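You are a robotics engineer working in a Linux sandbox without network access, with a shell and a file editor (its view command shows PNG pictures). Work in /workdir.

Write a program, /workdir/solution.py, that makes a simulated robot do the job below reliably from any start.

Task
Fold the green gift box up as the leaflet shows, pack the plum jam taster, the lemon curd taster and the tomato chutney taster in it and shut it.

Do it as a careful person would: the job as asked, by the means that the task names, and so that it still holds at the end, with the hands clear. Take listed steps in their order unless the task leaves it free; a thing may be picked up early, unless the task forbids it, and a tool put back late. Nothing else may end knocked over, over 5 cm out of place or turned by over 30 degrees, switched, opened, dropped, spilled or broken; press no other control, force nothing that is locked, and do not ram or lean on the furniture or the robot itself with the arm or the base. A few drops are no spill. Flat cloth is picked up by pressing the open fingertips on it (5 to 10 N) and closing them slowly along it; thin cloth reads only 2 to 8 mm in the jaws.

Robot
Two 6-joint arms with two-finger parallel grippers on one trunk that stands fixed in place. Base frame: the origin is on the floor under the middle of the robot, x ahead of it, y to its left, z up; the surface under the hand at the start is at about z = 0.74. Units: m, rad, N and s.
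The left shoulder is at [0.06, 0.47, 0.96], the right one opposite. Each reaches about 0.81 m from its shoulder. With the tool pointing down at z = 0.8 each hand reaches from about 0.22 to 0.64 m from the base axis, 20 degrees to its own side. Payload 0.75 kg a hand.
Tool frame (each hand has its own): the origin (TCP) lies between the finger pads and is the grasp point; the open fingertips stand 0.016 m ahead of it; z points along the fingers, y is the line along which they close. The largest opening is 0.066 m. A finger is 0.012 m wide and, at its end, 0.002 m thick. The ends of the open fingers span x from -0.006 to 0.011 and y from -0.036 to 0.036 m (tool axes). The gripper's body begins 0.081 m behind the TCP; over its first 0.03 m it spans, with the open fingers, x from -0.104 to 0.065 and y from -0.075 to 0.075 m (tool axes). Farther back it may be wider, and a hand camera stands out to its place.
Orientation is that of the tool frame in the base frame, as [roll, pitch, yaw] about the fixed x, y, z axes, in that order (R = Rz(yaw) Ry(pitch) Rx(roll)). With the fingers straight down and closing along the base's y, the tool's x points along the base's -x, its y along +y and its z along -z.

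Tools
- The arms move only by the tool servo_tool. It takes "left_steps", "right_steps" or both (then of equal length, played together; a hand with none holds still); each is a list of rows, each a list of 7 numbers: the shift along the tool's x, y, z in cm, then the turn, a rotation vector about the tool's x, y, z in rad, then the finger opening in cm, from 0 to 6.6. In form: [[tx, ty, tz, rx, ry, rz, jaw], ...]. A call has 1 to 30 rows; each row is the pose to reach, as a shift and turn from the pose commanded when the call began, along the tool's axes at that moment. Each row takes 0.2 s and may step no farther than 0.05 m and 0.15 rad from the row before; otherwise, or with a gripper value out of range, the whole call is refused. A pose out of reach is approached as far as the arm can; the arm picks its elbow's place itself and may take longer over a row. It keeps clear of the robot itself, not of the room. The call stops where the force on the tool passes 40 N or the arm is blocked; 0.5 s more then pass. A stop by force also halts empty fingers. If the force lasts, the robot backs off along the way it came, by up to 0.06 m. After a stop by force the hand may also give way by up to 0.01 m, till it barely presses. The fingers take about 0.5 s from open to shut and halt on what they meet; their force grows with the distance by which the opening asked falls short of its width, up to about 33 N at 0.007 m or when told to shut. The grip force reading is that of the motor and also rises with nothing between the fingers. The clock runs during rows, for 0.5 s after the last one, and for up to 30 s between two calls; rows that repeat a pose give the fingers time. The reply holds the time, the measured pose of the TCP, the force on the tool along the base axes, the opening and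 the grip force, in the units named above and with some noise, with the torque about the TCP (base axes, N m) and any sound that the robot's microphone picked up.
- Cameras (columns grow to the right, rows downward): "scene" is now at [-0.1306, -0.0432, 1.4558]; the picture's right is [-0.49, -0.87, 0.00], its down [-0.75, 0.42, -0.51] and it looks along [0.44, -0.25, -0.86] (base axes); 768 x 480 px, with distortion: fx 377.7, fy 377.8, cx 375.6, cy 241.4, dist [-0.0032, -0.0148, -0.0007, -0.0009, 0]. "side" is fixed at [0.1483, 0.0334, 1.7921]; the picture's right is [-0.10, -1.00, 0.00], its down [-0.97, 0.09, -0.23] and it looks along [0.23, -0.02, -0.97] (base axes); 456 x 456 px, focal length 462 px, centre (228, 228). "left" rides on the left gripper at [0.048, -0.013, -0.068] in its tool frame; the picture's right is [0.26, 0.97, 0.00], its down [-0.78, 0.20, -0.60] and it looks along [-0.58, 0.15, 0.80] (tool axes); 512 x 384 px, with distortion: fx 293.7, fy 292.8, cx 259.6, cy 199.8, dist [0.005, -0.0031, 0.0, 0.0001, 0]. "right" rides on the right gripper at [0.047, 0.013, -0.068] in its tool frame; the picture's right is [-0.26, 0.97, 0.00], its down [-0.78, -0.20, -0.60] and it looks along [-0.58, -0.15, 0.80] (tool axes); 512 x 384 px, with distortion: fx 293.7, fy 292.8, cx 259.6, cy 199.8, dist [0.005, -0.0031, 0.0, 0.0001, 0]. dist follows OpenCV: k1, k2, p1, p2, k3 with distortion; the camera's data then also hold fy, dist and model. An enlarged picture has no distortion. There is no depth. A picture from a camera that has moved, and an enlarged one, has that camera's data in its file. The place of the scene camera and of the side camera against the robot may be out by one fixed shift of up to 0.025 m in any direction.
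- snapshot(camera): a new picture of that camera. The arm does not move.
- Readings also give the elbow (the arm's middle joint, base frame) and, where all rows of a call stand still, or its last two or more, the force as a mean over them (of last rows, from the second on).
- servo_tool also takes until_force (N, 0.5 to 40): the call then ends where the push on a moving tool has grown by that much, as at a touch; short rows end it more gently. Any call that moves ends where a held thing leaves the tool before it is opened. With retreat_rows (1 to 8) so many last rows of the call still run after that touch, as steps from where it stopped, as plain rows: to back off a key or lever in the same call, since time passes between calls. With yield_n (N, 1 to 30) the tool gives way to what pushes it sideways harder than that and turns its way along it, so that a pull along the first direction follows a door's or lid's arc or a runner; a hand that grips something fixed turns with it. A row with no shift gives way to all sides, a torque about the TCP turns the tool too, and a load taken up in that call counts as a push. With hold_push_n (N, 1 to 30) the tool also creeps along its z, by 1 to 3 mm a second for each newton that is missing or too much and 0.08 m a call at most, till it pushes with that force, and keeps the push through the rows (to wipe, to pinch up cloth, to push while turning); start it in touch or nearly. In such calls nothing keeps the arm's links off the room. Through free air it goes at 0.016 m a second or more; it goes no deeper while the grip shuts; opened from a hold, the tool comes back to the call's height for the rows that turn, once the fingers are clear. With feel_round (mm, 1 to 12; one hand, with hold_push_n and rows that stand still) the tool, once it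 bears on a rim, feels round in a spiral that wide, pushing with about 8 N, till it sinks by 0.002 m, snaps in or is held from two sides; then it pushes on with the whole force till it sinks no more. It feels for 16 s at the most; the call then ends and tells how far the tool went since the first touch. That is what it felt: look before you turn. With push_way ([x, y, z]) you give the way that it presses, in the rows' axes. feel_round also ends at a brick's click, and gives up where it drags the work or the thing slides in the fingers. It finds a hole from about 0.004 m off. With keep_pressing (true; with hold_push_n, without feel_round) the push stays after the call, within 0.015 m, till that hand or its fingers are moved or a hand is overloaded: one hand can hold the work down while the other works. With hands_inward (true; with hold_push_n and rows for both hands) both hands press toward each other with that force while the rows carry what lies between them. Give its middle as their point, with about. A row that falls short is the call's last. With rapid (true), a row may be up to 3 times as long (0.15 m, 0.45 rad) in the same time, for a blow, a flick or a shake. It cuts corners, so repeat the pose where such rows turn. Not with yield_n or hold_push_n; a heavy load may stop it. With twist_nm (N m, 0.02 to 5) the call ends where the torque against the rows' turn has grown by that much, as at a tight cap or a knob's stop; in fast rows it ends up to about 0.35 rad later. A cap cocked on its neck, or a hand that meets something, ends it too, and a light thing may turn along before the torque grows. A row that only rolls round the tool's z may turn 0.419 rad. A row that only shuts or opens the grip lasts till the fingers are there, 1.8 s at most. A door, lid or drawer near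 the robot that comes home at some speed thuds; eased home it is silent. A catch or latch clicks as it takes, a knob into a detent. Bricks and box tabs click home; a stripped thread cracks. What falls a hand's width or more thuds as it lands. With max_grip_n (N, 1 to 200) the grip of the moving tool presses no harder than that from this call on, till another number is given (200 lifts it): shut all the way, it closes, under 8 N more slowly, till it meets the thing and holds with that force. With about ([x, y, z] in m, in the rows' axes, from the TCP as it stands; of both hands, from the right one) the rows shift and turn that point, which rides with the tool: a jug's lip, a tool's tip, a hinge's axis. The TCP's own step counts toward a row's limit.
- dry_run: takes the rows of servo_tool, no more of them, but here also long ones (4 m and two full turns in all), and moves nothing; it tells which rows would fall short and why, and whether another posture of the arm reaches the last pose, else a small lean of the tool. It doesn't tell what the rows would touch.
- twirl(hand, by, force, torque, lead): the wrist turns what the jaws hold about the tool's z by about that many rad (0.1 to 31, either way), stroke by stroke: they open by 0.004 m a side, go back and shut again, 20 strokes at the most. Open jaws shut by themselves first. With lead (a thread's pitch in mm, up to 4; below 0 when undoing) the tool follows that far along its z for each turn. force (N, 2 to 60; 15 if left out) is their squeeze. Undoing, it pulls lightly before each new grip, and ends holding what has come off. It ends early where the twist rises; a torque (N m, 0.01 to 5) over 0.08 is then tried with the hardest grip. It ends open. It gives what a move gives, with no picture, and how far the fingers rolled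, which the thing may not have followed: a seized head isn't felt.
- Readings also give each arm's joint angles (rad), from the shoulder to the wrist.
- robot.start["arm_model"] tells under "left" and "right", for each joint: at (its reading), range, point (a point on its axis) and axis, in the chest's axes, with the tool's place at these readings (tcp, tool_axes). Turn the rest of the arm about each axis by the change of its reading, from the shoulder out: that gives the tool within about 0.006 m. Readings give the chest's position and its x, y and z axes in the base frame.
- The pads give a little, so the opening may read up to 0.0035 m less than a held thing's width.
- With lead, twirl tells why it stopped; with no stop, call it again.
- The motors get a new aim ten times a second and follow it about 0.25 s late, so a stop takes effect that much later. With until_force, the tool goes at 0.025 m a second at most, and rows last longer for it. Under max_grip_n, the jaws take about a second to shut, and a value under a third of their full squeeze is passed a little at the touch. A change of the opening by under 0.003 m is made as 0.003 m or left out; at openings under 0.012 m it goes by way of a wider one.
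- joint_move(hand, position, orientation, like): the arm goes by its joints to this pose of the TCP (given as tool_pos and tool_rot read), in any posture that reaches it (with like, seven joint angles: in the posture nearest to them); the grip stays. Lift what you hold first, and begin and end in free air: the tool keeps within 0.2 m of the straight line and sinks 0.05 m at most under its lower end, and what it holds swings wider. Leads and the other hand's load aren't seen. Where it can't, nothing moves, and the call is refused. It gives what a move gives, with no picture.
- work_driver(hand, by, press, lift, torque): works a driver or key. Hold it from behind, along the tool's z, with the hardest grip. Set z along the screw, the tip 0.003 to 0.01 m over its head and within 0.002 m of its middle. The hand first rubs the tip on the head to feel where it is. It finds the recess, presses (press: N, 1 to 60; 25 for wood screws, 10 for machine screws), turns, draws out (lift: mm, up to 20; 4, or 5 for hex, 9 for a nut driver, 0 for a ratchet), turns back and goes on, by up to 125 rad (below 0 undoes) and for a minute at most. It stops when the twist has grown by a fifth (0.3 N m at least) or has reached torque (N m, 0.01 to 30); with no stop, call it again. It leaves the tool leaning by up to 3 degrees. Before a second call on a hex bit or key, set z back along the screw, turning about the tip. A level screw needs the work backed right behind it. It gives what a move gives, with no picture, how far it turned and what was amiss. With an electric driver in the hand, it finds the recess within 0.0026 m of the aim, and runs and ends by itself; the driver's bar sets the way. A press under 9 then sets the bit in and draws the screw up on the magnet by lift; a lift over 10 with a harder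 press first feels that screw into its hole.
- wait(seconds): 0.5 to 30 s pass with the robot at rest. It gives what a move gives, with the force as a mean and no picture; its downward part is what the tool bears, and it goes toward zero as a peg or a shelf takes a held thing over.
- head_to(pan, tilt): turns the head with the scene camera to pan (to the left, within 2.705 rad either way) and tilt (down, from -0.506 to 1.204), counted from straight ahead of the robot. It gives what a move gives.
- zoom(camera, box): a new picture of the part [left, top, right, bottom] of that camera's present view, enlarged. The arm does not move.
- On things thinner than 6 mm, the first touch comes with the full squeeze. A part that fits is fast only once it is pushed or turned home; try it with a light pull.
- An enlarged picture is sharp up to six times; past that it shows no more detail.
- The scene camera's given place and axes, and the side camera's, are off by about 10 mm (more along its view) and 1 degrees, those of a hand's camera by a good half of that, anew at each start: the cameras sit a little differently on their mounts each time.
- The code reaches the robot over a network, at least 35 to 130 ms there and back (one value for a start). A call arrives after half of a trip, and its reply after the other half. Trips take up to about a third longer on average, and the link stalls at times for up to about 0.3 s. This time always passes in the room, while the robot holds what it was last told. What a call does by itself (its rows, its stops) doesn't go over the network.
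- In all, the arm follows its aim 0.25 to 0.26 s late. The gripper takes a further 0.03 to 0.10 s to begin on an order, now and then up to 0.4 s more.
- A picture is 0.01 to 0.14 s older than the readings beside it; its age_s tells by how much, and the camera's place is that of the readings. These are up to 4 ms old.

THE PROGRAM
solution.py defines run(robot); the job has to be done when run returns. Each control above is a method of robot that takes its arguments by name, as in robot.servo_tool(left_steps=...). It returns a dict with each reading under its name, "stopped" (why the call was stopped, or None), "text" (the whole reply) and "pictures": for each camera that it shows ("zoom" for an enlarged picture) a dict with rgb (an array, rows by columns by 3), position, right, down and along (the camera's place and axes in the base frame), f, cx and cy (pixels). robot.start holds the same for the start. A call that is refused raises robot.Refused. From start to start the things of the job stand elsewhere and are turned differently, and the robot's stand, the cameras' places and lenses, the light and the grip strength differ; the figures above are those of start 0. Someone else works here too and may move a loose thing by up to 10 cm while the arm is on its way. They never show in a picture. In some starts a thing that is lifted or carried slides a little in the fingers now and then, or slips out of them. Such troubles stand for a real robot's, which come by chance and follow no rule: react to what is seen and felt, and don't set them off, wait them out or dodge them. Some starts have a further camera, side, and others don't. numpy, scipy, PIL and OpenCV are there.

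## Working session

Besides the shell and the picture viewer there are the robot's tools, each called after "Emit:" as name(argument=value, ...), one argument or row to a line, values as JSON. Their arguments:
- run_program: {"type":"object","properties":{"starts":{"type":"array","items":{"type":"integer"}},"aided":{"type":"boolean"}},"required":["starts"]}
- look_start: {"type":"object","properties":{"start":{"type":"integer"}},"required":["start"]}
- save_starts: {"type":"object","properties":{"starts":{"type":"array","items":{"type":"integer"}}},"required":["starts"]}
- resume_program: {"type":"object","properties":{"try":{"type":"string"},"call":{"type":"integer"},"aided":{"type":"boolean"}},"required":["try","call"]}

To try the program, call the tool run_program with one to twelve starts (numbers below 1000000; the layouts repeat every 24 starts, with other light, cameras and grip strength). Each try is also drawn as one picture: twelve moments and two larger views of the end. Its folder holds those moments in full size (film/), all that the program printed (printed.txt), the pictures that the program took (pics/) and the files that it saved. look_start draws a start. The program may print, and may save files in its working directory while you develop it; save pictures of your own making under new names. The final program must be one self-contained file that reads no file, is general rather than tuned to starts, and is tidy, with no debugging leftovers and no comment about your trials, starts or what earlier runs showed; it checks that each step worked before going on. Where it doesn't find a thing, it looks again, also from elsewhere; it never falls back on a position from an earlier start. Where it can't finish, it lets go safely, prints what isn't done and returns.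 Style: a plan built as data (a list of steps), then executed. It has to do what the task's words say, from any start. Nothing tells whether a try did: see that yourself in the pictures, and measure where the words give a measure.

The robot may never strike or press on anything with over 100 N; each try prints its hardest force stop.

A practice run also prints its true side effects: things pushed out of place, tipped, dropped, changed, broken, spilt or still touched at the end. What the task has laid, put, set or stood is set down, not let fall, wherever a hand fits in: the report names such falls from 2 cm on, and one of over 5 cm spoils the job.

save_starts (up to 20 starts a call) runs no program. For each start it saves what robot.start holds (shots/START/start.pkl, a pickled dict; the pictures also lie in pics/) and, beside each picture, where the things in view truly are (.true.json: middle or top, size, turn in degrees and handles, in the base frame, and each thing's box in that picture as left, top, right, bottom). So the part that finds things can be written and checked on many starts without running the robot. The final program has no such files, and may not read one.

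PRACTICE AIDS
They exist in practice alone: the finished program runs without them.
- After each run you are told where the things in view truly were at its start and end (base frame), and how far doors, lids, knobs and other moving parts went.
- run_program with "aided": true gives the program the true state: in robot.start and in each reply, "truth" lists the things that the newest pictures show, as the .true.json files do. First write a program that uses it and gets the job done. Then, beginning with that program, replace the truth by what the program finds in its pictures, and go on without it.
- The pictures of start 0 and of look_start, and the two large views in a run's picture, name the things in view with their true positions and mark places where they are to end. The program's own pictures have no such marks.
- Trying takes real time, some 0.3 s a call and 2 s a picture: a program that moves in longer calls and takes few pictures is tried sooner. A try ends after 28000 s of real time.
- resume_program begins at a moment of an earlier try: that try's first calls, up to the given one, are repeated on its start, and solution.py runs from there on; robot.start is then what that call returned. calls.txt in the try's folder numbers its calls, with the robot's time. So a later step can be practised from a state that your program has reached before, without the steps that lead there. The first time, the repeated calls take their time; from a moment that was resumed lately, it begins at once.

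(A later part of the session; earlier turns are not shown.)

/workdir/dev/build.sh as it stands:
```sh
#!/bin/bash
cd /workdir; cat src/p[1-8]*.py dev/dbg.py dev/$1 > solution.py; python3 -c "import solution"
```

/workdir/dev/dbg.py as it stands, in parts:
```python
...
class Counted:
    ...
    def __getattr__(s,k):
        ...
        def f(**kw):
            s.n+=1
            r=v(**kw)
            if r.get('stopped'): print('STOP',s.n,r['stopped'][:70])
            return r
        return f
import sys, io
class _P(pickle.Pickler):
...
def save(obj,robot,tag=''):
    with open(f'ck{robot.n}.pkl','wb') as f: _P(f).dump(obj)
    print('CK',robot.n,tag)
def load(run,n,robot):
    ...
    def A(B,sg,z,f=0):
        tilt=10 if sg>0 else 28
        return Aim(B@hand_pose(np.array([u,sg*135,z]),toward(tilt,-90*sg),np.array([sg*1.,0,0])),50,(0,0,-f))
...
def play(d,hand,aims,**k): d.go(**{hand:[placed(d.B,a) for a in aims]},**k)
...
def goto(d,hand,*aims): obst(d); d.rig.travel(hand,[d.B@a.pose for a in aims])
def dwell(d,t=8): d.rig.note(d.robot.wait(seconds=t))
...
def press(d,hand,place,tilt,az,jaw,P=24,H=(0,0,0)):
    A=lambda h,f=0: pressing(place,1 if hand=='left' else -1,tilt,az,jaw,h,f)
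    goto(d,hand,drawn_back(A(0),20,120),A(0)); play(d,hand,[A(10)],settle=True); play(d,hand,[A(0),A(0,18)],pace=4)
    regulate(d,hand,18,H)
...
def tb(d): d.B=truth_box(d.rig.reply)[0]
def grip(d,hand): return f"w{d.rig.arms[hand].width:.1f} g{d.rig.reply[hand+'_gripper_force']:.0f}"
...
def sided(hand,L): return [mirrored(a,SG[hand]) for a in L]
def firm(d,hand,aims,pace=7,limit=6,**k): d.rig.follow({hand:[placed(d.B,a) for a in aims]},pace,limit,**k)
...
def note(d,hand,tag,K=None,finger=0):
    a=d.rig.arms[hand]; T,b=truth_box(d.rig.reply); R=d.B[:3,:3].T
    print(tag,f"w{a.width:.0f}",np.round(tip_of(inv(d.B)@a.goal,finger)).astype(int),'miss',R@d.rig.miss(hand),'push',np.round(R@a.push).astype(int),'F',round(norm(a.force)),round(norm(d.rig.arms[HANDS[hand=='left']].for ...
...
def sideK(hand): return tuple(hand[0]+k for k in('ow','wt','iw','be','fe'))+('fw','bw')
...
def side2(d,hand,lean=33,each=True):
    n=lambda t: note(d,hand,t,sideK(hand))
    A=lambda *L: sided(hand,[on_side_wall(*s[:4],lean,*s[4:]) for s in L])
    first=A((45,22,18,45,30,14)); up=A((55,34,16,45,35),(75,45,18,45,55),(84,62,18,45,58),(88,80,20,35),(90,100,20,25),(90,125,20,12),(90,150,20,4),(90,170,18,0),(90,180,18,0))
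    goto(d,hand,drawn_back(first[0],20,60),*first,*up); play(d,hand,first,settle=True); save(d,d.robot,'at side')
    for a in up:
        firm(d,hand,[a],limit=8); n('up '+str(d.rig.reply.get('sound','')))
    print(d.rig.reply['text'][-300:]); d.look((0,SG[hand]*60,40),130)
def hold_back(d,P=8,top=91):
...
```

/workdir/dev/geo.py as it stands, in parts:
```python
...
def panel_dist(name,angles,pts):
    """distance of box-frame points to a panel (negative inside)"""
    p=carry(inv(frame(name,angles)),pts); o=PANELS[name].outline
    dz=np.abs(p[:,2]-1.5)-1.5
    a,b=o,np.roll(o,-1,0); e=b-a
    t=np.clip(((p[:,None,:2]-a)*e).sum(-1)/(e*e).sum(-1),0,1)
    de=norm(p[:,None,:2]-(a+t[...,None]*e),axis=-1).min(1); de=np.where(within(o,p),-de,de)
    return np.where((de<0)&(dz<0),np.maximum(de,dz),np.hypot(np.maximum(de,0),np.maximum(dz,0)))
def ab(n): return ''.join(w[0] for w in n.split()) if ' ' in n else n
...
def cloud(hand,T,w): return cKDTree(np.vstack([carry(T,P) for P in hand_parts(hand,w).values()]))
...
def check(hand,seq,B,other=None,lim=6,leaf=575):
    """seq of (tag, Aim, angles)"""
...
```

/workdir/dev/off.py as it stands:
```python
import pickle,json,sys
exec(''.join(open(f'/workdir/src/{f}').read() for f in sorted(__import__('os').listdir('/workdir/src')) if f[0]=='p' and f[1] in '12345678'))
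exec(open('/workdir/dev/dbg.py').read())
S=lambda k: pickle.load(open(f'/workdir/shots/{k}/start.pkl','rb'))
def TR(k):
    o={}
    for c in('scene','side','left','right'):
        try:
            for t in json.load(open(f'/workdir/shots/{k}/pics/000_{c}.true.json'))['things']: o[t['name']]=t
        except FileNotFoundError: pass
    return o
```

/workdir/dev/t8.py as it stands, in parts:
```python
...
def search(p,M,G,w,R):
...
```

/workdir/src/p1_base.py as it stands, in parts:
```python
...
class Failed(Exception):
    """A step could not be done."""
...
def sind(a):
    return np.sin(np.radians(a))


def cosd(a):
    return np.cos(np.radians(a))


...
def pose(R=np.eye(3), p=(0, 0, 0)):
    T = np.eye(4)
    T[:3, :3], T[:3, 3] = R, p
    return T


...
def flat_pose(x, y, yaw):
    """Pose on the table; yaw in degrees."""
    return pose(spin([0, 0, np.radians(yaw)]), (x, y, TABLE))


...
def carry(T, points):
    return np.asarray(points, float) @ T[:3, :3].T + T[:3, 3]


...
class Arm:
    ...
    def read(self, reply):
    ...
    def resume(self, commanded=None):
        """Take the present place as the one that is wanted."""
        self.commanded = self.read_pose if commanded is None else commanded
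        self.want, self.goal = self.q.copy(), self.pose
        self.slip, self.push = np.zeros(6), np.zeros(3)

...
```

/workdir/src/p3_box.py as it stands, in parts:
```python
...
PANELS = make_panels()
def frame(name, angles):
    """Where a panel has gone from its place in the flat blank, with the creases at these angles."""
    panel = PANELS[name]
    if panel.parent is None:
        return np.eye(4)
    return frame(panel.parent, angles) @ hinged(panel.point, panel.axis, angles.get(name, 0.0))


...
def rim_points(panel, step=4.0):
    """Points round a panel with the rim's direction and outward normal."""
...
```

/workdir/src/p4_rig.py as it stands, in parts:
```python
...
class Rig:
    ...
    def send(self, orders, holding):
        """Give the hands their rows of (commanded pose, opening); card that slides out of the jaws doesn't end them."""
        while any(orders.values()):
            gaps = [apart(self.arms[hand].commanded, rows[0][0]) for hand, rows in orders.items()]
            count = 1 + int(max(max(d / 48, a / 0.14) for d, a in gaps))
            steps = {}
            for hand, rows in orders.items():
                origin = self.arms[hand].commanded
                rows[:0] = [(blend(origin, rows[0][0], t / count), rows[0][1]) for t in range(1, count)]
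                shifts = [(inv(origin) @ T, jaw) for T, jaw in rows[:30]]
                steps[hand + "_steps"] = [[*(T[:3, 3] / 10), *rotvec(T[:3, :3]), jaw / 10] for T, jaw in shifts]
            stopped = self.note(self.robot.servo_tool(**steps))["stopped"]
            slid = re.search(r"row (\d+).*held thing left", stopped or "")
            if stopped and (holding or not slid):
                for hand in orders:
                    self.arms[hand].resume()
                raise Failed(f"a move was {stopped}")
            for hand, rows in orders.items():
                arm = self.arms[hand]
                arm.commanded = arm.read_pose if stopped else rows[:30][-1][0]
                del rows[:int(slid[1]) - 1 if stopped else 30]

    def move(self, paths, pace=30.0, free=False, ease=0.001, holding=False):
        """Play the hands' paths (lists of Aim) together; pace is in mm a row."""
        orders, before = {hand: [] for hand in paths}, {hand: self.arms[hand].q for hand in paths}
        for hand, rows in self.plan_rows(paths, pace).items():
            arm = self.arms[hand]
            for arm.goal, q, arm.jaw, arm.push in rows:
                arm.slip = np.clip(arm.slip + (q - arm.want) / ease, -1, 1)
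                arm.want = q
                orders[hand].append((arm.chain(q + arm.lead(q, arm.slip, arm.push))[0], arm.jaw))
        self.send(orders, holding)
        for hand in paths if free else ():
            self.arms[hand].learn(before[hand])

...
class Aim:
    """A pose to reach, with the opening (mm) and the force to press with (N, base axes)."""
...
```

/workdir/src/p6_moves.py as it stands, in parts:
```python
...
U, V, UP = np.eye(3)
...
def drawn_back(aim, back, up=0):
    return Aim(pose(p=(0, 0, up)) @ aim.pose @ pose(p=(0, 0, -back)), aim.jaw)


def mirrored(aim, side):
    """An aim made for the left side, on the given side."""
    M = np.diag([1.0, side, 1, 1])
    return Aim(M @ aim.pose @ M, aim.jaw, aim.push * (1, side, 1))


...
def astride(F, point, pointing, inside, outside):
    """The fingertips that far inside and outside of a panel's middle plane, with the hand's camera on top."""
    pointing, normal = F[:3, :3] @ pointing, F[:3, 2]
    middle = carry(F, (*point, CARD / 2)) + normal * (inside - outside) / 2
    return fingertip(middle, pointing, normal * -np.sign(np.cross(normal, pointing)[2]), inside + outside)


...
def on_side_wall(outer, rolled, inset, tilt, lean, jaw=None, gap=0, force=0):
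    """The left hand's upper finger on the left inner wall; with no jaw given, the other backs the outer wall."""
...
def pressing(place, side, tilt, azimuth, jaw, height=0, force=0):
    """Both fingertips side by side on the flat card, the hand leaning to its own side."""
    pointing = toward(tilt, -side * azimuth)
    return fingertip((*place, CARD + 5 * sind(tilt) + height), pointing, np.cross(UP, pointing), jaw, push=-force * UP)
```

Emit:
resume_program(
  try="065_start0",
  call=365,
  aided=true,
)

```text
start 0: the program ran to its end; ended at 656 s after 57 calls; force stops 0; side effects: none; picture: runs/067_start0/film.png
truly, at the start (base frame, m): green gift box middle [0.322, 0.047, 0.741], turned -105.0 degrees; plum jam taster middle [0.404, -0.336, 0.764], turned 13.0 degrees; green gift box inside top [0.326, 0.046, 0.743], turned -105.0 degrees; lemon curd taster middle [0.39, -0.274, 0.764], turned 13.0 degrees; tomato chutney taster middle [0.376, -0.213, 0.764], turned 13.0 degrees; green gift box back wall middle [0.408, 0.024, 0.741], turned to -0.0 degrees (shut 90.0, open 0.0); green gift box right back ear middle [0.377, -0.087, 0.741], turned to 0.0 degrees (shut 90.0, open 0.0); green gift box right outer wall middle [0.29, -0.075, 0.741], turned to -0.0 degrees (shut 90.0, open 0.0); taster tray middle [0.39, -0.274, 0.746], turned 13.0 degrees; green gift box right wall top middle [0.281, -0.11, 0.741], turned to 0.0 degrees (shut 90.0, open 0.0); green gift box front wall middle [0.236, 0.069, 0.741], turned to 0.0 degrees (shut 90.0, open 0.0); green gift box lid middle [0.493, 0.002, 0.741], turned to -0.0 degrees (shut 90.0, open 0.0); green gift box right front ear middle [0.208, -0.042, 0.741], turned to -0.0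 degrees (shut 90.0, open 0.0); green gift box right lid wing middle [0.466, -0.1, 0.741], turned to 0.0 degrees (shut 90.0, open 0.0); green gift box right inner wall middle [0.272, -0.144, 0.741], turned to 0.0 degrees (shut 90.0, open 0.0); green gift box left back ear middle [0.436, 0.136, 0.741], turned to 0.0 degrees (shut 90.0, open 0.0)
truly, at the end (base frame, m): green gift box middle [0.336, 0.12, 0.741], turned -89.0 degrees; plum jam taster middle [0.404, -0.336, 0.764], turned 13.0 degrees; green gift box inside top [0.34, 0.12, 0.743], turned -89.0 degrees; lemon curd taster middle [0.39, -0.274, 0.764], turned 13.0 degrees; tomato chutney taster middle [0.376, -0.213, 0.764], turned 13.0 degrees; green gift box left lid wing middle [0.433, 0.228, 0.854], turned to 1.3 degrees (shut 90.0, open 0.0); green gift box left inner wall middle [0.334, 0.317, 0.742], turned to -0.0 degrees (shut 90.0, open 0.0); green gift box left wall top middle [0.334, 0.282, 0.742], turned to 0.5 degrees (shut 90.0, open 0.0); taster tray middle [0.39, -0.274, 0.746], turned 13.0 degrees; green gift box left front ear middle [0.295, 0.21, 0.778], turned to 89.9 degrees (shut 90.0, open 0.0); green gift box left back ear middle [0.378, 0.213, 0.779], turned to 86.1 degrees (shut 90.0, open 0.0); green gift box left outer wall middle [0.334, 0.246, 0.742], turned to 0.0 degrees (shut 90.0, open 0.0); green gift box tuck flap middle [0.464, 0.122, 0.932], turned to 0.0 degrees (shut 90.0, open 0.0); green gift box lid middle [0.434, 0.122, 0.854], turned to -0.9 degrees (shut 90.0, open 0.0)
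truly, parts that move: green gift box back wall turns from 90 (shut) to 0 (open) degrees: -0 at the start, -0 to 74.1 on the way, 70.1 at the end; green gift box right back ear turns from 90 (shut) to 0 (open) degrees: 0 at the start, 0 to 89 on the way, 86.1 at the end; green gift box right outer wall turns from 90 (shut) to 0 (open) degrees: -0 at the start, -0 to 88.5 on the way, 47.7 at the end; green gift box right wall top turns from 90 (shut) to 0 (open) degrees: 0 at the start, 0 to 17.8 on the way, 6.3 at the end; green gift box front wall turns from 90 (shut) to 0 (open) degrees: 0 at the start, 0 to 75.2 on the way, 75.2 at the end; green gift box lid turns from 90 (shut) to 0 (open) degrees: -0 at the start, -1 to -0 on the way, -0.9 at the end; green gift box right front ear turns from 90 (shut) to 0 (open) degrees: -0 at the start, -0 to 94.6 on the way, 94.5 at the end; green gift box right lid wing turns from 90 (shut) to 0 (open) degrees: 0 at the start, 0 to 0 on the way, -0 at the end
pin [34, 33, 30] 22 [-1.5  2.3 29.4]
hook right top 14.2 15.8 2.1 6.2 50.4
off w66 [   5 -203   93] miss [-0.8 -1.3 -2.2] push [0 0 0] F 2 29 box [0 1 1] 0 0 bw=73.9 fw=74.1 rfe=94.6 riw=11.4 row=0.5 rwt=5.0
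dwelt w58 [  5 -96  84] miss [-0.   0.6  1.7] push [ 0  1 -3] F 3 28 box [1 1 1] 0 0 bw=73.8 fw=74.1 rbe=89.0 rfe=94.6 riw=18.9 row=88.5 rwt=11.7
out w29 [   5 -200  155] miss [-0.3 -1.8 -3.3] push [0 0 0] F 3 28 box [1 1 1] 0 0 bw=73.8 fw=74.1 rbe=86.2 rfe=94.6 riw=12.7 rwt=6.4
CK 410 side1
grip w2 [-67  25  42] miss [0.6 0.8 0.5] push [0 0 0] F 1 2 box [0 0 2] 0 0 fw=75.1
carried w2 [-67  25  42] miss [ 0.9 -0.5  0.6] push [0 0 0] F 6 2 box [1 1 1] 1 0 fw=75.1
off w36 [-75  34 155] miss [-1.1 -2.5  0. ] push [0 0 0] F 2 1 box [1 0 1] 1 0 fw=75.2
box [336. 120.] 1.0
CK 422 D
```

```bash
cd /workdir; cat > dev/t21.py <<'EOF'
exec(open('/workdir/dev/geo.py').read())
B=flat_pose(336,120,1)
base={'front':75,'back':71,'left front ear':90,'left back ear':86,'right front ear':94,'right back ear':86}
pin=pressing((-5,60),1,20,90,40)
other=cloud('left',B@pin.pose,40)
check('left',[('pin',Aim(B@pin.pose,40),base)],B)
L=[(45,22,18,45,30,14),(55,34,16,45,35),(75,45,18,45,55),(84,62,18,45,58),(88,80,20,35),(90,100,20,25),(90,125,20,12),(90,150,20,4),(90,170,18,0),(90,180,18,0)]
for lean in(33,):
    seq=[]
    for s in L:
        a=mirrored(on_side_wall(*s[:4],lean,*s[4:]),-1)
        seq.append((f'{s[0]},{s[1]} w{a.jaw:.0f}',Aim(B@a.pose,a.jaw),{**base,'right outer':s[0],'right top':s[1]/2,'right inner':s[1]/2}))
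    check('right',seq,B,other)
EOF
python3 dev/t21.py
```

```text
     pin [-5 60  5] q 0.7 0.5 2.1 0.7 0.4 -1.5 f+:lbe-1 t+:floor0 b+:lbe-1 f-:lfe-1 t-:floor0 b-:lfe-1
45,22 w30 [   5 -188   80] q 1.0 0.4 2.2 0.3 -0.4 0.9 
55,34 w35 [   5 -149   93] q 1.1 0.4 2.1 0.5 -0.4 0.7 f+:ri-0 t+:ri-1
75,45 w55 [   5 -110   89] q 1.1 0.5 1.9 0.8 -0.3 0.5 f+:ri2 t+:ri-1
84,62 w58 [  5 -84  76] q 1.1 0.6 1.8 0.9 -0.3 0.4 f+:ri2 t+:ri-1
88,80 w52 [  5 -74  66] q 1.2 0.6 1.7 1.7 -0.3 -0.5 f+:ri2 t+:ri-1 f-:ro1 t-:ro-1
90,100 w53 [  5 -71  54] q 1.2 0.7 1.6 2.2 -0.5 -1.0 f+:ri3 t+:ri-1 f-:ro2 t-:ro-1
90,125 w44 [  5 -74  43] q 1.2 0.8 1.4 2.4 -0.7 -1.4 f+:ri2 t+:ri-1 f-:ro2 t-:ro-0 rail:hand4
90,150 w31 [  5 -80  32] q 1.2 0.9 1.3 2.4 -0.9 -1.5 f+:ri2 t+:ri-1 f-:ro1 t-:ro0 rail:hand3
90,170 w18 [  5 -86  25] q 1.2 0.9 1.2 2.5 -0.9 -1.5 f+:ri1 t+:ri-0 f-:ro1,rt5 t-:ro0 b-:ro5
90,180 w10 [  5 -90  23] q 1.2 0.9 1.2 2.4 -0.9 -1.5 f+:rfe2,rt5,ri1 t+:ri-0 b+:ri5 f-:rbe6,ro1,rt5 t-:ro0 b-:ro5
```

```bash
cd /workdir; cat > dev/e42.py <<'EOF'
def run(robot):
    d,robot=load('067_start0',422,robot); tb(d)
    press(d,'left',(-5,130),20,90,40)
    side2(d,'right')
EOF
dev/build.sh e42.py
```

```text
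(no output)
```

Emit:
resume_program(
  try="067_start0",
  call=422,
  aided=true,
)

```text
start 0: the program ran to its end; ended at 705 s after 43 calls; force stops 0; side effects: gift right side is still touched; gift right inner is still touched; gift left side is still touched; picture: runs/068_start0/film.png
truly, at the start (base frame, m): green gift box middle [0.322, 0.047, 0.741], turned -105.0 degrees; plum jam taster middle [0.404, -0.336, 0.764], turned 13.0 degrees; green gift box inside top [0.326, 0.046, 0.743], turned -105.0 degrees; lemon curd taster middle [0.39, -0.274, 0.764], turned 13.0 degrees; tomato chutney taster middle [0.376, -0.213, 0.764], turned 13.0 degrees; green gift box back wall middle [0.408, 0.024, 0.741], turned to -0.0 degrees (shut 90.0, open 0.0); green gift box right back ear middle [0.377, -0.087, 0.741], turned to 0.0 degrees (shut 90.0, open 0.0); green gift box right outer wall middle [0.29, -0.075, 0.741], turned to -0.0 degrees (shut 90.0, open 0.0); taster tray middle [0.39, -0.274, 0.746], turned 13.0 degrees; green gift box right wall top middle [0.281, -0.11, 0.741], turned to 0.0 degrees (shut 90.0, open 0.0); green gift box front wall middle [0.236, 0.069, 0.741], turned to 0.0 degrees (shut 90.0, open 0.0); green gift box lid middle [0.493, 0.002, 0.741], turned to -0.0 degrees (shut 90.0, open 0.0); green gift box right front ear middle [0.208, -0.042, 0.741], turned to -0.0 degrees (shut 90.0, open 0.0); green gift box right lid wing middle [0.466, -0.1, 0.741], turned to 0.0 degrees (shut 90.0, open 0.0); green gift box right inner wall middle [0.272, -0.144, 0.741], turned to 0.0 degrees (shut 90.0, open 0.0); green gift box left back ear middle [0.436, 0.136, 0.741], turned to 0.0 degrees (shut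 90.0, open 0.0)
truly, at the end (base frame, m): green gift box middle [0.336, 0.121, 0.741], turned -89.0 degrees; plum jam taster middle [0.404, -0.336, 0.764], turned 13.0 degrees; green gift box inside top [0.34, 0.121, 0.743], turned -89.0 degrees; lemon curd taster middle [0.39, -0.274, 0.764], turned 13.0 degrees; tomato chutney taster middle [0.376, -0.213, 0.764], turned 13.0 degrees; green gift box right wall top middle [0.337, 0.03, 0.81], turned to 23.2 degrees (shut 90.0, open 0.0); green gift box left outer wall middle [0.335, 0.247, 0.741], turned to -0.0 degrees (shut 90.0, open 0.0); green gift box right inner wall middle [0.337, 0.053, 0.789], turned to 112.9 degrees (shut 90.0, open 0.0); green gift box left wall top middle [0.334, 0.283, 0.741], turned to 0.5 degrees (shut 90.0, open 0.0); green gift box right outer wall middle [0.337, 0.028, 0.774], turned to 90.9 degrees (shut 90.0, open 0.0); green gift box right front ear middle [0.292, 0.031, 0.78], turned to 92.6 degrees (shut 90.0, open 0.0); green gift box right back ear middle [0.384, 0.033, 0.78], turned to 92.5 degrees (shut 90.0, open 0.0); green gift box left front ear middle [0.29, 0.21, 0.78], turned to 89.9 degrees (shut 90.0, open 0.0); green gift box left inner wall middle [0.334, 0.318, 0.742], turned to -0.0 degrees (shut 90.0, open 0.0); green gift box left back ear middle [0.381, 0.213, 0.78], turned to 86.1 degrees (shut 90.0, open 0.0); green gift box front wall middle [0.267, 0.12, 0.771], turned to 67.5 degrees (shut 90.0, open 0.0)
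truly, parts that move: green gift box back wall turns from 90 (shut) to 0 (open) degrees: -0 at the start, -0 to 74.1 on the way, 69.8 at the end; green gift box right back ear turns from 90 (shut) to 0 (open) degrees: 0 at the start, 0 to 116.5 on the way, 92.5 at the end; green gift box right outer wall turns from 90 (shut) to 0 (open) degrees: -0 at the start, -0 to 99.1 on the way, 90.9 at the end; green gift box right wall top turns from 90 (shut) to 0 (open) degrees: 0 at the start, 0 to 58.7 on the way, 23.2 at the end; green gift box front wall turns from 90 (shut) to 0 (open) degrees: 0 at the start, 0 to 75.2 on the way, 67.5 at the end; green gift box lid turns from 90 (shut) to 0 (open) degrees: -0 at the start, -1 to -0 on the way, -1 at the end; green gift box right front ear turns from 90 (shut) to 0 (open) degrees: -0 at the start, -0 to 124 on the way, 92.6 at the end; green gift box right lid wing turns from 90 (shut) to 0 (open) degrees: 0 at the start, 0 to 0 on the way, -0 at the end
pin [17, 22, 29] 28 [-2.1  0.6 28.7]
CK 434 at side
up  w35 [   5 -149   93] miss [0.1 1.3 0.6] push [ 0  0 -1] F 4 29 box [0 1 2] 0 0 rbe=86.1 rfe=94.5 riw=12.5 row=62.8 rwt=6.3
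up  w55 [   5 -110   89] miss [ 0.3  0.9 -0.3] push [-2 -4  1] F 3 30 box [0 1 2] 0 0 rbe=88.0 rfe=94.5 riw=14.0 row=86.3 rwt=7.9
up  w58 [  5 -84  76] miss [-0.1  0.8  0.4] push [0 0 0] F 5 28 box [0 1 2] 0 0 rbe=106.0 rfe=113.4 riw=24.3 row=95.7 rwt=17.3
up  w52 [  5 -74  66] miss [0.2 2.4 1. ] push [-1 -3 -1] F 4 30 box [0 1 2] 0 0 rbe=111.6 rfe=119.9 riw=28.5 row=98.4 rwt=37.6
up  w52 [  5 -71  54] miss [0.2 1.7 2.6] push [-1 -2 -3] F 5 30 box [0 1 2] 0 0 fw=68.8 rbe=114.1 rfe=117.3 riw=33.7 row=97.7 rwt=58.4
up  w44 [  5 -74  43] miss [ 0.5  7.5 11.1] push [ 0 -1 -8] F 12 29 box [0 1 1] 0 0 fw=68.2 rbe=111.4 rfe=115.0 riw=65.2 row=98.2 rwt=42.4
up  w34 [  5 -80  32] miss [ 0.8 11.  23.3] push [ 1  1 -8] F 25 28 box [0 1 1] 0 0 fw=67.7 rbe=105.2 rfe=107.4 riw=98.4 row=96.5 rwt=18.5
up  w25 [  5 -86  25] miss [ 1.6  9.9 30.3] push [ 2  2 -7] F 38 29 box [0 1 1] 0 0 fw=67.5 rbe=95.8 rfe=96.2 riw=114.9 row=92.6 rwt=18.8
up  w24 [  5 -90  23] miss [ 1.6 11.5 31.8] push [ 2  2 -7] F 24 29 box [0 1 1] 0 0 fw=67.5 rbe=92.5 rfe=92.6 riw=112.9 row=90.9 rwt=23.2
.258, 0.834, 0.0, 1.227, 2.433, -0.93, -1.463]
right_elbow: [0.1409, -0.2199, 1.117]
right joints allow a turn about the tool's z of: [4.538, -1.571]
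chest position: [-0.0004, -0.0005, 0.9599]
chest axes: [[1.0, 0.0, 0.0007], [0.0, 1.0, 0.0004], [-0.0007, -0.0004, 1.0]]
head pan, tilt: [0.084, 0.99]
```

```bash
cd /workdir; ls runs/068_start0/pics/*.png | tail -1 | xargs -I{} cp {} /tmp/a.png
```

```text
(no output)
```

View /tmp/a.png

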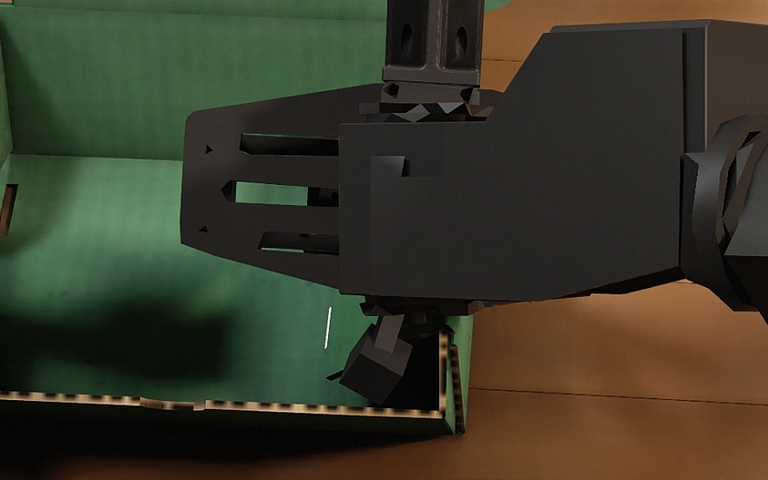

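```bash
cd /workdir; cat >> src/p6_moves.py <<'EOF'


def at_lid_foot(angle, jaw, depth=14, push=(0, 0, 0)):
    """The left hand astride the lid, just above the back wall."""
    aim = astride(frame("back", {"back": angle}), (143, 82.2 - depth), -V * cosd(19) - U * sind(19), jaw / 2, jaw / 2)
    return Aim(aim.pose, jaw, push)
EOF
cat > dev/t21.py <<'EOF'
exec(open('/workdir/dev/geo.py').read())
B=flat_pose(336,120,1)
base={'front':78,'back':91,'left front ear':90,'left back ear':86,'right front ear':94,'right back ear':86}
check('left',[(str(s),Aim(B@at_lid_foot(*s).pose,s[1]),{**base,'back':s[0]}) for s in[(71,40,-70),(71,40),(71,3),(91,3)]],B)
other=cloud('left',B@at_lid_foot(91,3).pose,3)
L=[(45,22,18,45,30,14),(55,34,16,45,35),(75,45,18,45,55),(84,62,18,45,58),(88,80,20,35),(90,100,20,25),(90,125,20,12),(90,150,20,4),(90,170,18,0),(90,180,18,0)]
for lean in(33,):
    seq=[]
    for s in L:
        a=mirrored(on_side_wall(*s[:4],lean,*s[4:]),-1)
        seq.append((f'{s[0]},{s[1]} w{a.jaw:.0f}',Aim(B@a.pose,a.jaw),{**base,'right outer':s[0],'right top':s[1]/2,'right inner':s[1]/2}))
    check('right',seq,B,other)
EOF
cat src/p[1-8]*.py > /tmp/x.py; head -5 dev/off.py; python3 dev/t21.py
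```

```text
import pickle,json,sys
exec(''.join(open(f'/workdir/src/{f}').read() for f in sorted(__import__('os').listdir('/workdir/src')) if f[0]=='p' and f[1] in '12345678'))
exec(open('/workdir/dev/dbg.py').read())
S=lambda k: pickle.load(open(f'/workdir/shots/{k}/start.pkl','rb'))
def TR(k):
(71, 40, -70) [ 85 152  83] q -0.0 0.7 2.0 1.3 1.3 -2.3 
(71, 40) [85 68 83] q 0.2 0.7 1.9 1.5 1.2 -2.2 
 (71, 3) [85 68 83] q 0.2 0.7 1.9 1.5 1.2 -2.2 f+:lid1,lw1 t+:lid-0 b+:lw5 f-:lid1,lw1 t-:lid-0 b-:lw5
 (91, 3) [55 68 88] q 0.2 0.6 2.1 1.7 1.2 -2.7 f+:lid1,lw1 t+:lid-0 b+:lw5 f-:lid1,lw1 t-:lid-0 b-:lw5
45,22 w30 [   5 -188   80] q 1.0 0.4 2.2 0.3 -0.4 0.9 
55,34 w35 [   5 -149   93] q 1.1 0.4 2.1 0.5 -0.4 0.7 f+:ri-0 t+:ri-1
75,45 w55 [   5 -110   89] q 1.1 0.5 1.9 0.8 -0.3 0.5 f+:ri2 t+:ri-1
84,62 w58 [  5 -84  76] q 1.1 0.6 1.8 0.9 -0.3 0.4 f+:ri2 t+:ri-1
88,80 w52 [  5 -74  66] q 1.2 0.6 1.7 1.7 -0.3 -0.5 f+:ri2 t+:ri-1 f-:ro1 t-:ro-1
90,100 w53 [  5 -71  54] q 1.2 0.7 1.6 2.2 -0.5 -1.0 f+:ri3 t+:ri-1 f-:rbe5,ro2 t-:rbe-0,ro-1
90,125 w44 [  5 -74  43] q 1.2 0.8 1.4 2.4 -0.7 -1.4 f+:ri2 t+:ri-1 f-:rbe2,ro2 t-:rbe-0,ro-0
90,150 w31 [  5 -80  32] q 1.2 0.9 1.3 2.4 -0.9 -1.5 f+:ri2 t+:ri-1 f-:rbe1,ro1 t-:rbe-0,ro0
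90,170 w18 [  5 -86  25] q 1.2 0.9 1.2 2.5 -0.9 -1.5 f+:ri1 t+:ri-0 f-:rbe1,ro1,rt5 t-:rbe-0,ro0 b-:ro5
90,180 w10 [  5 -90  23] q 1.2 0.9 1.2 2.4 -0.9 -1.5 f+:rfe1,rt5,ri1 t+:ri-0 b+:ri5 f-:rbe1,ro1,rt5 t-:rbe-0,ro0 b-:ro5
```

```bash
cd /workdir; cat >> dev/dbg.py <<'EOF'
def hold_lid(d,a=71,top=91,P=8):
    K=('bw','l','llw','fw'); A=at_lid_foot
    goto(d,'left',drawn_back(A(a,44,-70),0,60),A(a,44,-70),A(a,44),A(top,0))
    play(d,'left',[A(a,44,-70)],settle=True); play(d,'left',[A(a,44)],pace=15,settle=True); play(d,'left',[A(a,0)]*3); note(d,'left','gripped',K)
    firm(d,'left',[A(82,0,push=-P/2*UP),A(top,0,push=-P*UP)],ways=np.array([1,1,0])); note(d,'left','held',K)
EOF
cat > dev/e42.py <<'EOF'
def run(robot):
    d,robot=load('067_start0',422,robot); tb(d)
    hold_lid(d); tb(d)
    side2(d,'right')
EOF
sed -i "s/    print(d.rig.reply\['text'\]\[-300:\]); d.look((0,SG\[hand\]\*60,40),130)/    d.rig.look('left')/; s/        firm(d,hand,\[a\],limit=8); n('up '+str(d.rig.reply.get('sound','')))/        firm(d,hand,[a],limit=8); n('up')\n        if norm(d.rig.miss(hand))>14: break/" dev/dbg.py
python3 - <<'EOF'
p='/workdir/dev/dbg.py'; s=open(p).read()
s=s.replace("            return r\n        return f","            m=re.search(r'.*(sound|click|thud).*',r.get('text',''))\n            if m: print('HEARD',s.n,m[0][:90])\n            return r\n        return f")
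open(p,'w').write(s)
EOF
dev/build.sh e42.py
```

```text
(no output)
```

Emit:
resume_program(
  try="067_start0",
  call=422,
  aided=true,
)

```text
start 0: the program ran to its end; ended at 707 s after 48 calls; force stops 0; side effects: gift lid is still touched; gift right side is still touched; gift right inner is still touched; picture: runs/069_start0/film.png
truly, at the start (base frame, m): green gift box middle [0.322, 0.047, 0.741], turned -105.0 degrees; plum jam taster middle [0.404, -0.336, 0.764], turned 13.0 degrees; green gift box inside top [0.326, 0.046, 0.743], turned -105.0 degrees; lemon curd taster middle [0.39, -0.274, 0.764], turned 13.0 degrees; tomato chutney taster middle [0.376, -0.213, 0.764], turned 13.0 degrees; green gift box back wall middle [0.408, 0.024, 0.741], turned to -0.0 degrees (shut 90.0, open 0.0); green gift box right back ear middle [0.377, -0.087, 0.741], turned to 0.0 degrees (shut 90.0, open 0.0); green gift box right outer wall middle [0.29, -0.075, 0.741], turned to -0.0 degrees (shut 90.0, open 0.0); taster tray middle [0.39, -0.274, 0.746], turned 13.0 degrees; green gift box right wall top middle [0.281, -0.11, 0.741], turned to 0.0 degrees (shut 90.0, open 0.0); green gift box front wall middle [0.236, 0.069, 0.741], turned to 0.0 degrees (shut 90.0, open 0.0); green gift box lid middle [0.493, 0.002, 0.741], turned to -0.0 degrees (shut 90.0, open 0.0); green gift box right front ear middle [0.208, -0.042, 0.741], turned to -0.0 degrees (shut 90.0, open 0.0); green gift box right lid wing middle [0.466, -0.1, 0.741], turned to 0.0 degrees (shut 90.0, open 0.0); green gift box right inner wall middle [0.272, -0.144, 0.741], turned to 0.0 degrees (shut 90.0, open 0.0); green gift box left back ear middle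 [0.436, 0.136, 0.741], turned to 0.0 degrees (shut 90.0, open 0.0)
truly, at the end (base frame, m): green gift box middle [0.336, 0.122, 0.741], turned -89.0 degrees; plum jam taster middle [0.404, -0.336, 0.764], turned 13.0 degrees; green gift box inside top [0.34, 0.122, 0.743], turned -89.0 degrees; lemon curd taster middle [0.39, -0.274, 0.764], turned 13.0 degrees; tomato chutney taster middle [0.376, -0.213, 0.764], turned 13.0 degrees; green gift box right inner wall middle [0.338, 0.045, 0.782], turned to 112.6 degrees (shut 90.0, open 0.0); green gift box right wall top middle [0.338, 0.031, 0.809], turned to 45.5 degrees (shut 90.0, open 0.0); green gift box right outer wall middle [0.338, 0.028, 0.774], turned to 89.5 degrees (shut 90.0, open 0.0); green gift box left lid wing middle [0.387, 0.229, 0.862], turned to 1.2 degrees (shut 90.0, open 0.0); green gift box right back ear middle [0.369, 0.032, 0.772], turned to 89.5 degrees (shut 90.0, open 0.0); green gift box right front ear middle [0.299, 0.031, 0.777], turned to 89.4 degrees (shut 90.0, open 0.0); green gift box left back ear middle [0.365, 0.214, 0.772], turned to 86.1 degrees (shut 90.0, open 0.0); green gift box lid middle [0.389, 0.123, 0.861], turned to 1.2 degrees (shut 90.0, open 0.0); green gift box right lid wing middle [0.392, 0.017, 0.862], turned to -0.5 degrees (shut 90.0, open 0.0); green gift box back wall middle [0.392, 0.123, 0.774], turned to 91.0 degrees (shut 90.0, open 0.0); green gift box front wall middle [0.272, 0.121, 0.773], turned to 77.1 degrees (shut 90.0, open 0.0)
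truly, parts that move: green gift box back wall turns from 90 (shut) to 0 (open) degrees: -0 at the start, -0 to 91.1 on the way, 91 at the end; green gift box right back ear turns from 90 (shut) to 0 (open) degrees: 0 at the start, 0 to 90.2 on the way, 89.5 at the end; green gift box right outer wall turns from 90 (shut) to 0 (open) degrees: -0 at the start, -0 to 90.4 on the way, 89.5 at the end; green gift box right wall top turns from 90 (shut) to 0 (open) degrees: 0 at the start, 0 to 65.1 on the way, 45.5 at the end; green gift box front wall turns from 90 (shut) to 0 (open) degrees: 0 at the start, 0 to 77.1 on the way, 77.1 at the end; green gift box lid turns from 90 (shut) to 0 (open) degrees: -0 at the start, -0.9 to 3.5 on the way, 1.2 at the end; green gift box right front ear turns from 90 (shut) to 0 (open) degrees: -0 at the start, -0 to 98.1 on the way, 89.4 at the end; green gift box right lid wing turns from 90 (shut) to 0 (open) degrees: 0 at the start, -0.5 to 0 on the way, -0.5 at the end
gripped w2 [85 68 83] miss [-0.7  0.2  1. ] push [0 0 0] F 0 1 box [-2 -1  2] 0 0 bw=70.3 fw=75.2 l=-0.0 llw=1.3
held w2 [55 68 88] miss [0.2 0.7 0.9] push [-1  1 -8] F 10 1 box [-1  0  1] 0 0 bw=89.8 fw=75.2 l=2.2 llw=1.3
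CK 439 at side
up w35 [   5 -149   93] miss [ 0.  -0.2  0.8] push [ 2  4 -5] F 3 11 box [0 0 1] 0 0 bw=90.6 rbe=87.9 rfe=94.5 riw=12.5 row=62.4 rwt=6.3
up w55 [   5 -110   89] miss [-0.6  1.5  0.6] push [ 1  2 -2] F 4 11 box [0 0 1] 0 0 bw=90.8 rbe=89.3 rfe=94.5 riw=13.7 row=86.7 rwt=7.7
up w58 [  5 -84  76] miss [2.2 1.1 2.5] push [ 0  2 -3] F 4 12 box [0 0 1] 0 0 bw=90.9 rbe=90.1 rfe=94.5 riw=27.6 row=90.4 rwt=23.8
up w52 [  5 -74  66] miss [2.2 0.4 2.1] push [-1  0 -4] F 3 11 box [-1  0  1] 0 0 bw=91.0 rbe=90.0 rfe=94.5 riw=28.3 row=90.4 rwt=48.3
up w52 [  5 -71  54] miss [1.2 0.  1. ] push [ 2  3 -6] F 4 11 box [-1  0  1] 0 0 bw=91.0 fw=75.4 rbe=89.8 rfe=98.1 riw=35.1 row=90.2 rwt=65.1
up w43 [  5 -74  43] miss [0.9 1.5 1.9] push [ 1  2 -7] F 3 11 box [-1  0  1] 0 0 bw=91.1 fw=75.5 rbe=90.0 rfe=95.2 riw=69.6 row=90.4 rwt=56.9
STOP 462 stopped in row 1 (right hand): the held thing left the tool; the comma
up w30 [  5 -80  32] miss [2.  3.5 7.4] push [ 1  2 -8] F 5 2 box [0 1 1] 0 0 bw=90.9 fw=76.1 rbe=90.0 rfe=92.9 riw=97.8 row=90.4 rwt=47.9
up w21 [  5 -86  25] miss [ 3.3  5.9 14.2] push [ 1  1 -8] F 8 1 box [1 2 1] 0 0 bw=91.0 fw=77.1 rbe=89.5 rfe=89.4 riw=112.5 row=89.5 rwt=45.5
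```

```bash
cd /workdir; cat > dev/t22.py <<'EOF'
exec(open('/workdir/dev/geo.py').read())
def solid(name,ang):
    P=rim_points(PANELS[name],0.5)[0]; L=[P*(1,1,k) for k in(0,.25,.5,.75,1)]
    return carry(frame(name,ang),np.vstack(L))
def gaps(fw,bw,fe,be,o,t,i):
    ang={'front':fw,'back':bw,'right front ear':fe,'right back ear':be,'right outer':o,'right top':t,'right inner':i}
    out=[]
    for e in('right front ear','right back ear'):
        P=solid(e,ang)
        for n in('right top','right inner','right outer'):
            D=panel_dist(n,ang,P); out.append(f'{ab(e)}-{ab(n)} {D.min():.1f}')
    print((fw,bw,o,t,i),' '.join(out))
gaps(75.4,91,98.1,89.8,90.2,65.1,35.1)
gaps(75.5,91,95.2,90,90.4,56.9,69.6)
gaps(76.1,91,92.9,90,90.4,47.9,97.8)
gaps(77.1,91,89.4,89.5,89.5,45.5,112.6)
gaps(68.8,70,117.3,114.1,97.7,58.4,33.7)
gaps(68.2,70,115,111.4,98.2,42.4,65.2)
gaps(67.7,70,107.4,105.2,96.5,18.5,98.4)
gaps(67.5,69.8,92.6,92.5,90.9,23.2,112.9)
for fw in(78,82,86,90): gaps(fw,90,90,90,90,90,90)
EOF
python3 dev/t22.py
```

```text
(75.4, 91, 90.2, 65.1, 35.1) rfe-rt 1.0 rfe-ri 1.3 rfe-ro 0.2 rbe-rt 1.2 rbe-ri 3.9 rbe-ro -0.1
(75.5, 91, 90.4, 56.9, 69.6) rfe-rt 0.7 rfe-ri 1.2 rfe-ro 0.2 rbe-rt 1.1 rbe-ri 4.1 rbe-ro -0.2
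(76.1, 91, 90.4, 47.9, 97.8) rfe-rt 0.5 rfe-ri 0.8 rfe-ro 0.2 rbe-rt 1.2 rbe-ri 3.0 rbe-ro -0.2
(77.1, 91, 89.5, 45.5, 112.6) rfe-rt 0.3 rfe-ri 0.4 rfe-ro -0.2 rbe-rt 1.7 rbe-ri 0.8 rbe-ro -0.2
(68.8, 70, 97.7, 58.4, 33.7) rfe-rt 1.0 rfe-ri 1.2 rfe-ro -0.2 rbe-rt -0.7 rbe-ri 0.3 rbe-ro -0.2
(68.2, 70, 98.2, 42.4, 65.2) rfe-rt 1.3 rfe-ri 1.7 rfe-ro -0.2 rbe-rt -1.0 rbe-ri 1.3 rbe-ro -0.2
(67.7, 70, 96.5, 18.5, 98.4) rfe-rt 0.9 rfe-ri 1.7 rfe-ro -0.1 rbe-rt -0.8 rbe-ri 1.7 rbe-ro -0.1
(67.5, 69.8, 90.9, 23.2, 112.9) rfe-rt 0.1 rfe-ri 0.8 rfe-ro 0.2 rbe-rt -0.4 rbe-ri 0.3 rbe-ro 0.1
(78, 90, 90, 90, 90) rfe-rt -0.7 rfe-ri 0.6 rfe-ro 0.2 rbe-rt 0.8 rbe-ri 0.6 rbe-ro 0.2
(82, 90, 90, 90, 90) rfe-rt 0.4 rfe-ri 0.6 rfe-ro 0.2 rbe-rt 0.8 rbe-ri 0.6 rbe-ro 0.2
(86, 90, 90, 90, 90) rfe-rt 1.8 rfe-ri 0.6 rfe-ro 0.2 rbe-rt 0.8 rbe-ri 0.6 rbe-ro 0.2
(90, 90, 90, 90, 90) rfe-rt 1.8 rfe-ri 0.6 rfe-ro 0.2 rbe-rt 0.8 rbe-ri 0.6 rbe-ro 0.2
```

```bash
cd /workdir; f=$(ls runs/069_start0/pics/*left.png | tail -1); python3 -c "
import cv2,sys
a=cv2.imread('$f'); cv2.imwrite('/tmp/a.png',cv2.resize(a,None,fx=1.8,fy=1.8,interpolation=cv2.INTER_CUBIC))"
```

```text
(no output)
```

View /tmp/a.png

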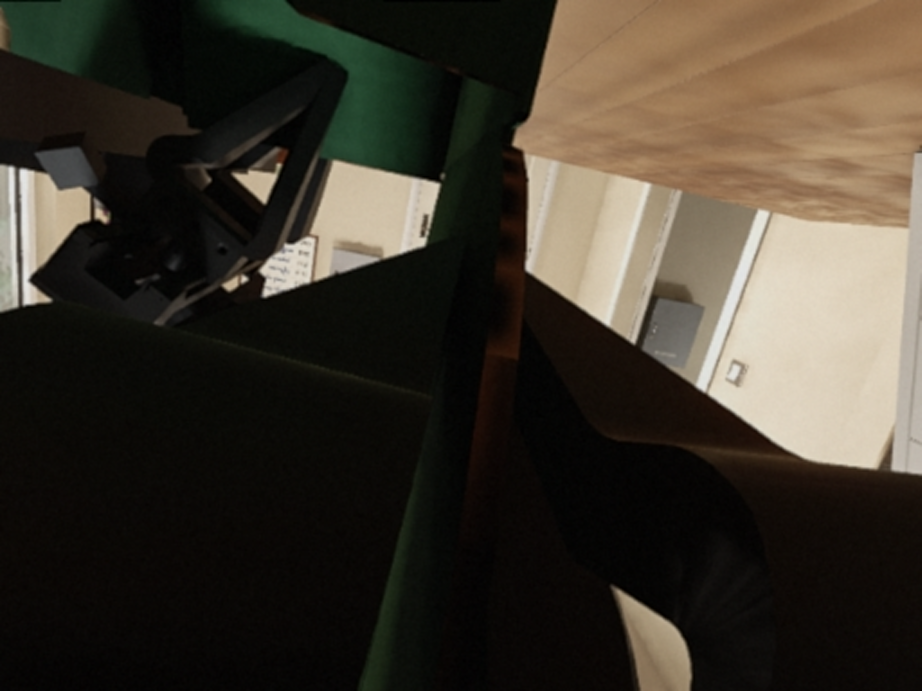

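```bash
cd /workdir; python3 - <<'EOF'
p='src/p4_rig.py'; s=open(p).read()
a=s.index("            if stopped and (holding or not slid):"); b=s.index("    def move(self")
s=s[:a]+'''            if stopped and (holding or not slid):
                for arm in self.arms.values():
                    arm.resume()
                raise Failed(f"a move was {stopped}")
            for hand, rows in orders.items():
                self.arms[hand].commanded = rows[:30][-1][0]
                del rows[:int(slid[1]) - 1 if stopped else 30]
            for hand, arm in self.arms.items() if stopped else ():
                orders.setdefault(hand, [(arm.commanded, arm.jaw)] * max(map(len, orders.values())))
                arm.commanded = arm.read_pose

'''+s[b:]
open(p,'w').write(s)
EOF
cat > dev/e43.py <<'EOF'
def run(robot):
    d,robot=load('069_start0',439,robot); hand='right'; lean=33
    n=lambda t: note(d,hand,t,sideK(hand))
    A=lambda *L: sided(hand,[on_side_wall(*s[:4],lean,*s[4:]) for s in L])
    up=A((55,34,16,45,35),(75,45,18,45,55),(84,62,18,45,58),(88,80,20,35),(90,100,20,25),(90,125,20,12),(90,150,22,4))
    firm(d,hand,up,limit=6); n('150'); save(d,robot,'150')
    a=A((90,180,26,0))[0]
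    for w in(26,20,15,11,8,5):
        m=drawn_back(a,0); T=pose(p=(0,(w-10)/2,0))@m.pose
        play(d,hand,[Aim(T,w)]*2,pace=4); n(f'pinch {grip(d,hand)}')
    dwell(d,3); n('dwelt'); play(d,hand,[Aim(T,24)]*2); n('open')
EOF
dev/build.sh e43.py
```

```text
(no output)
```

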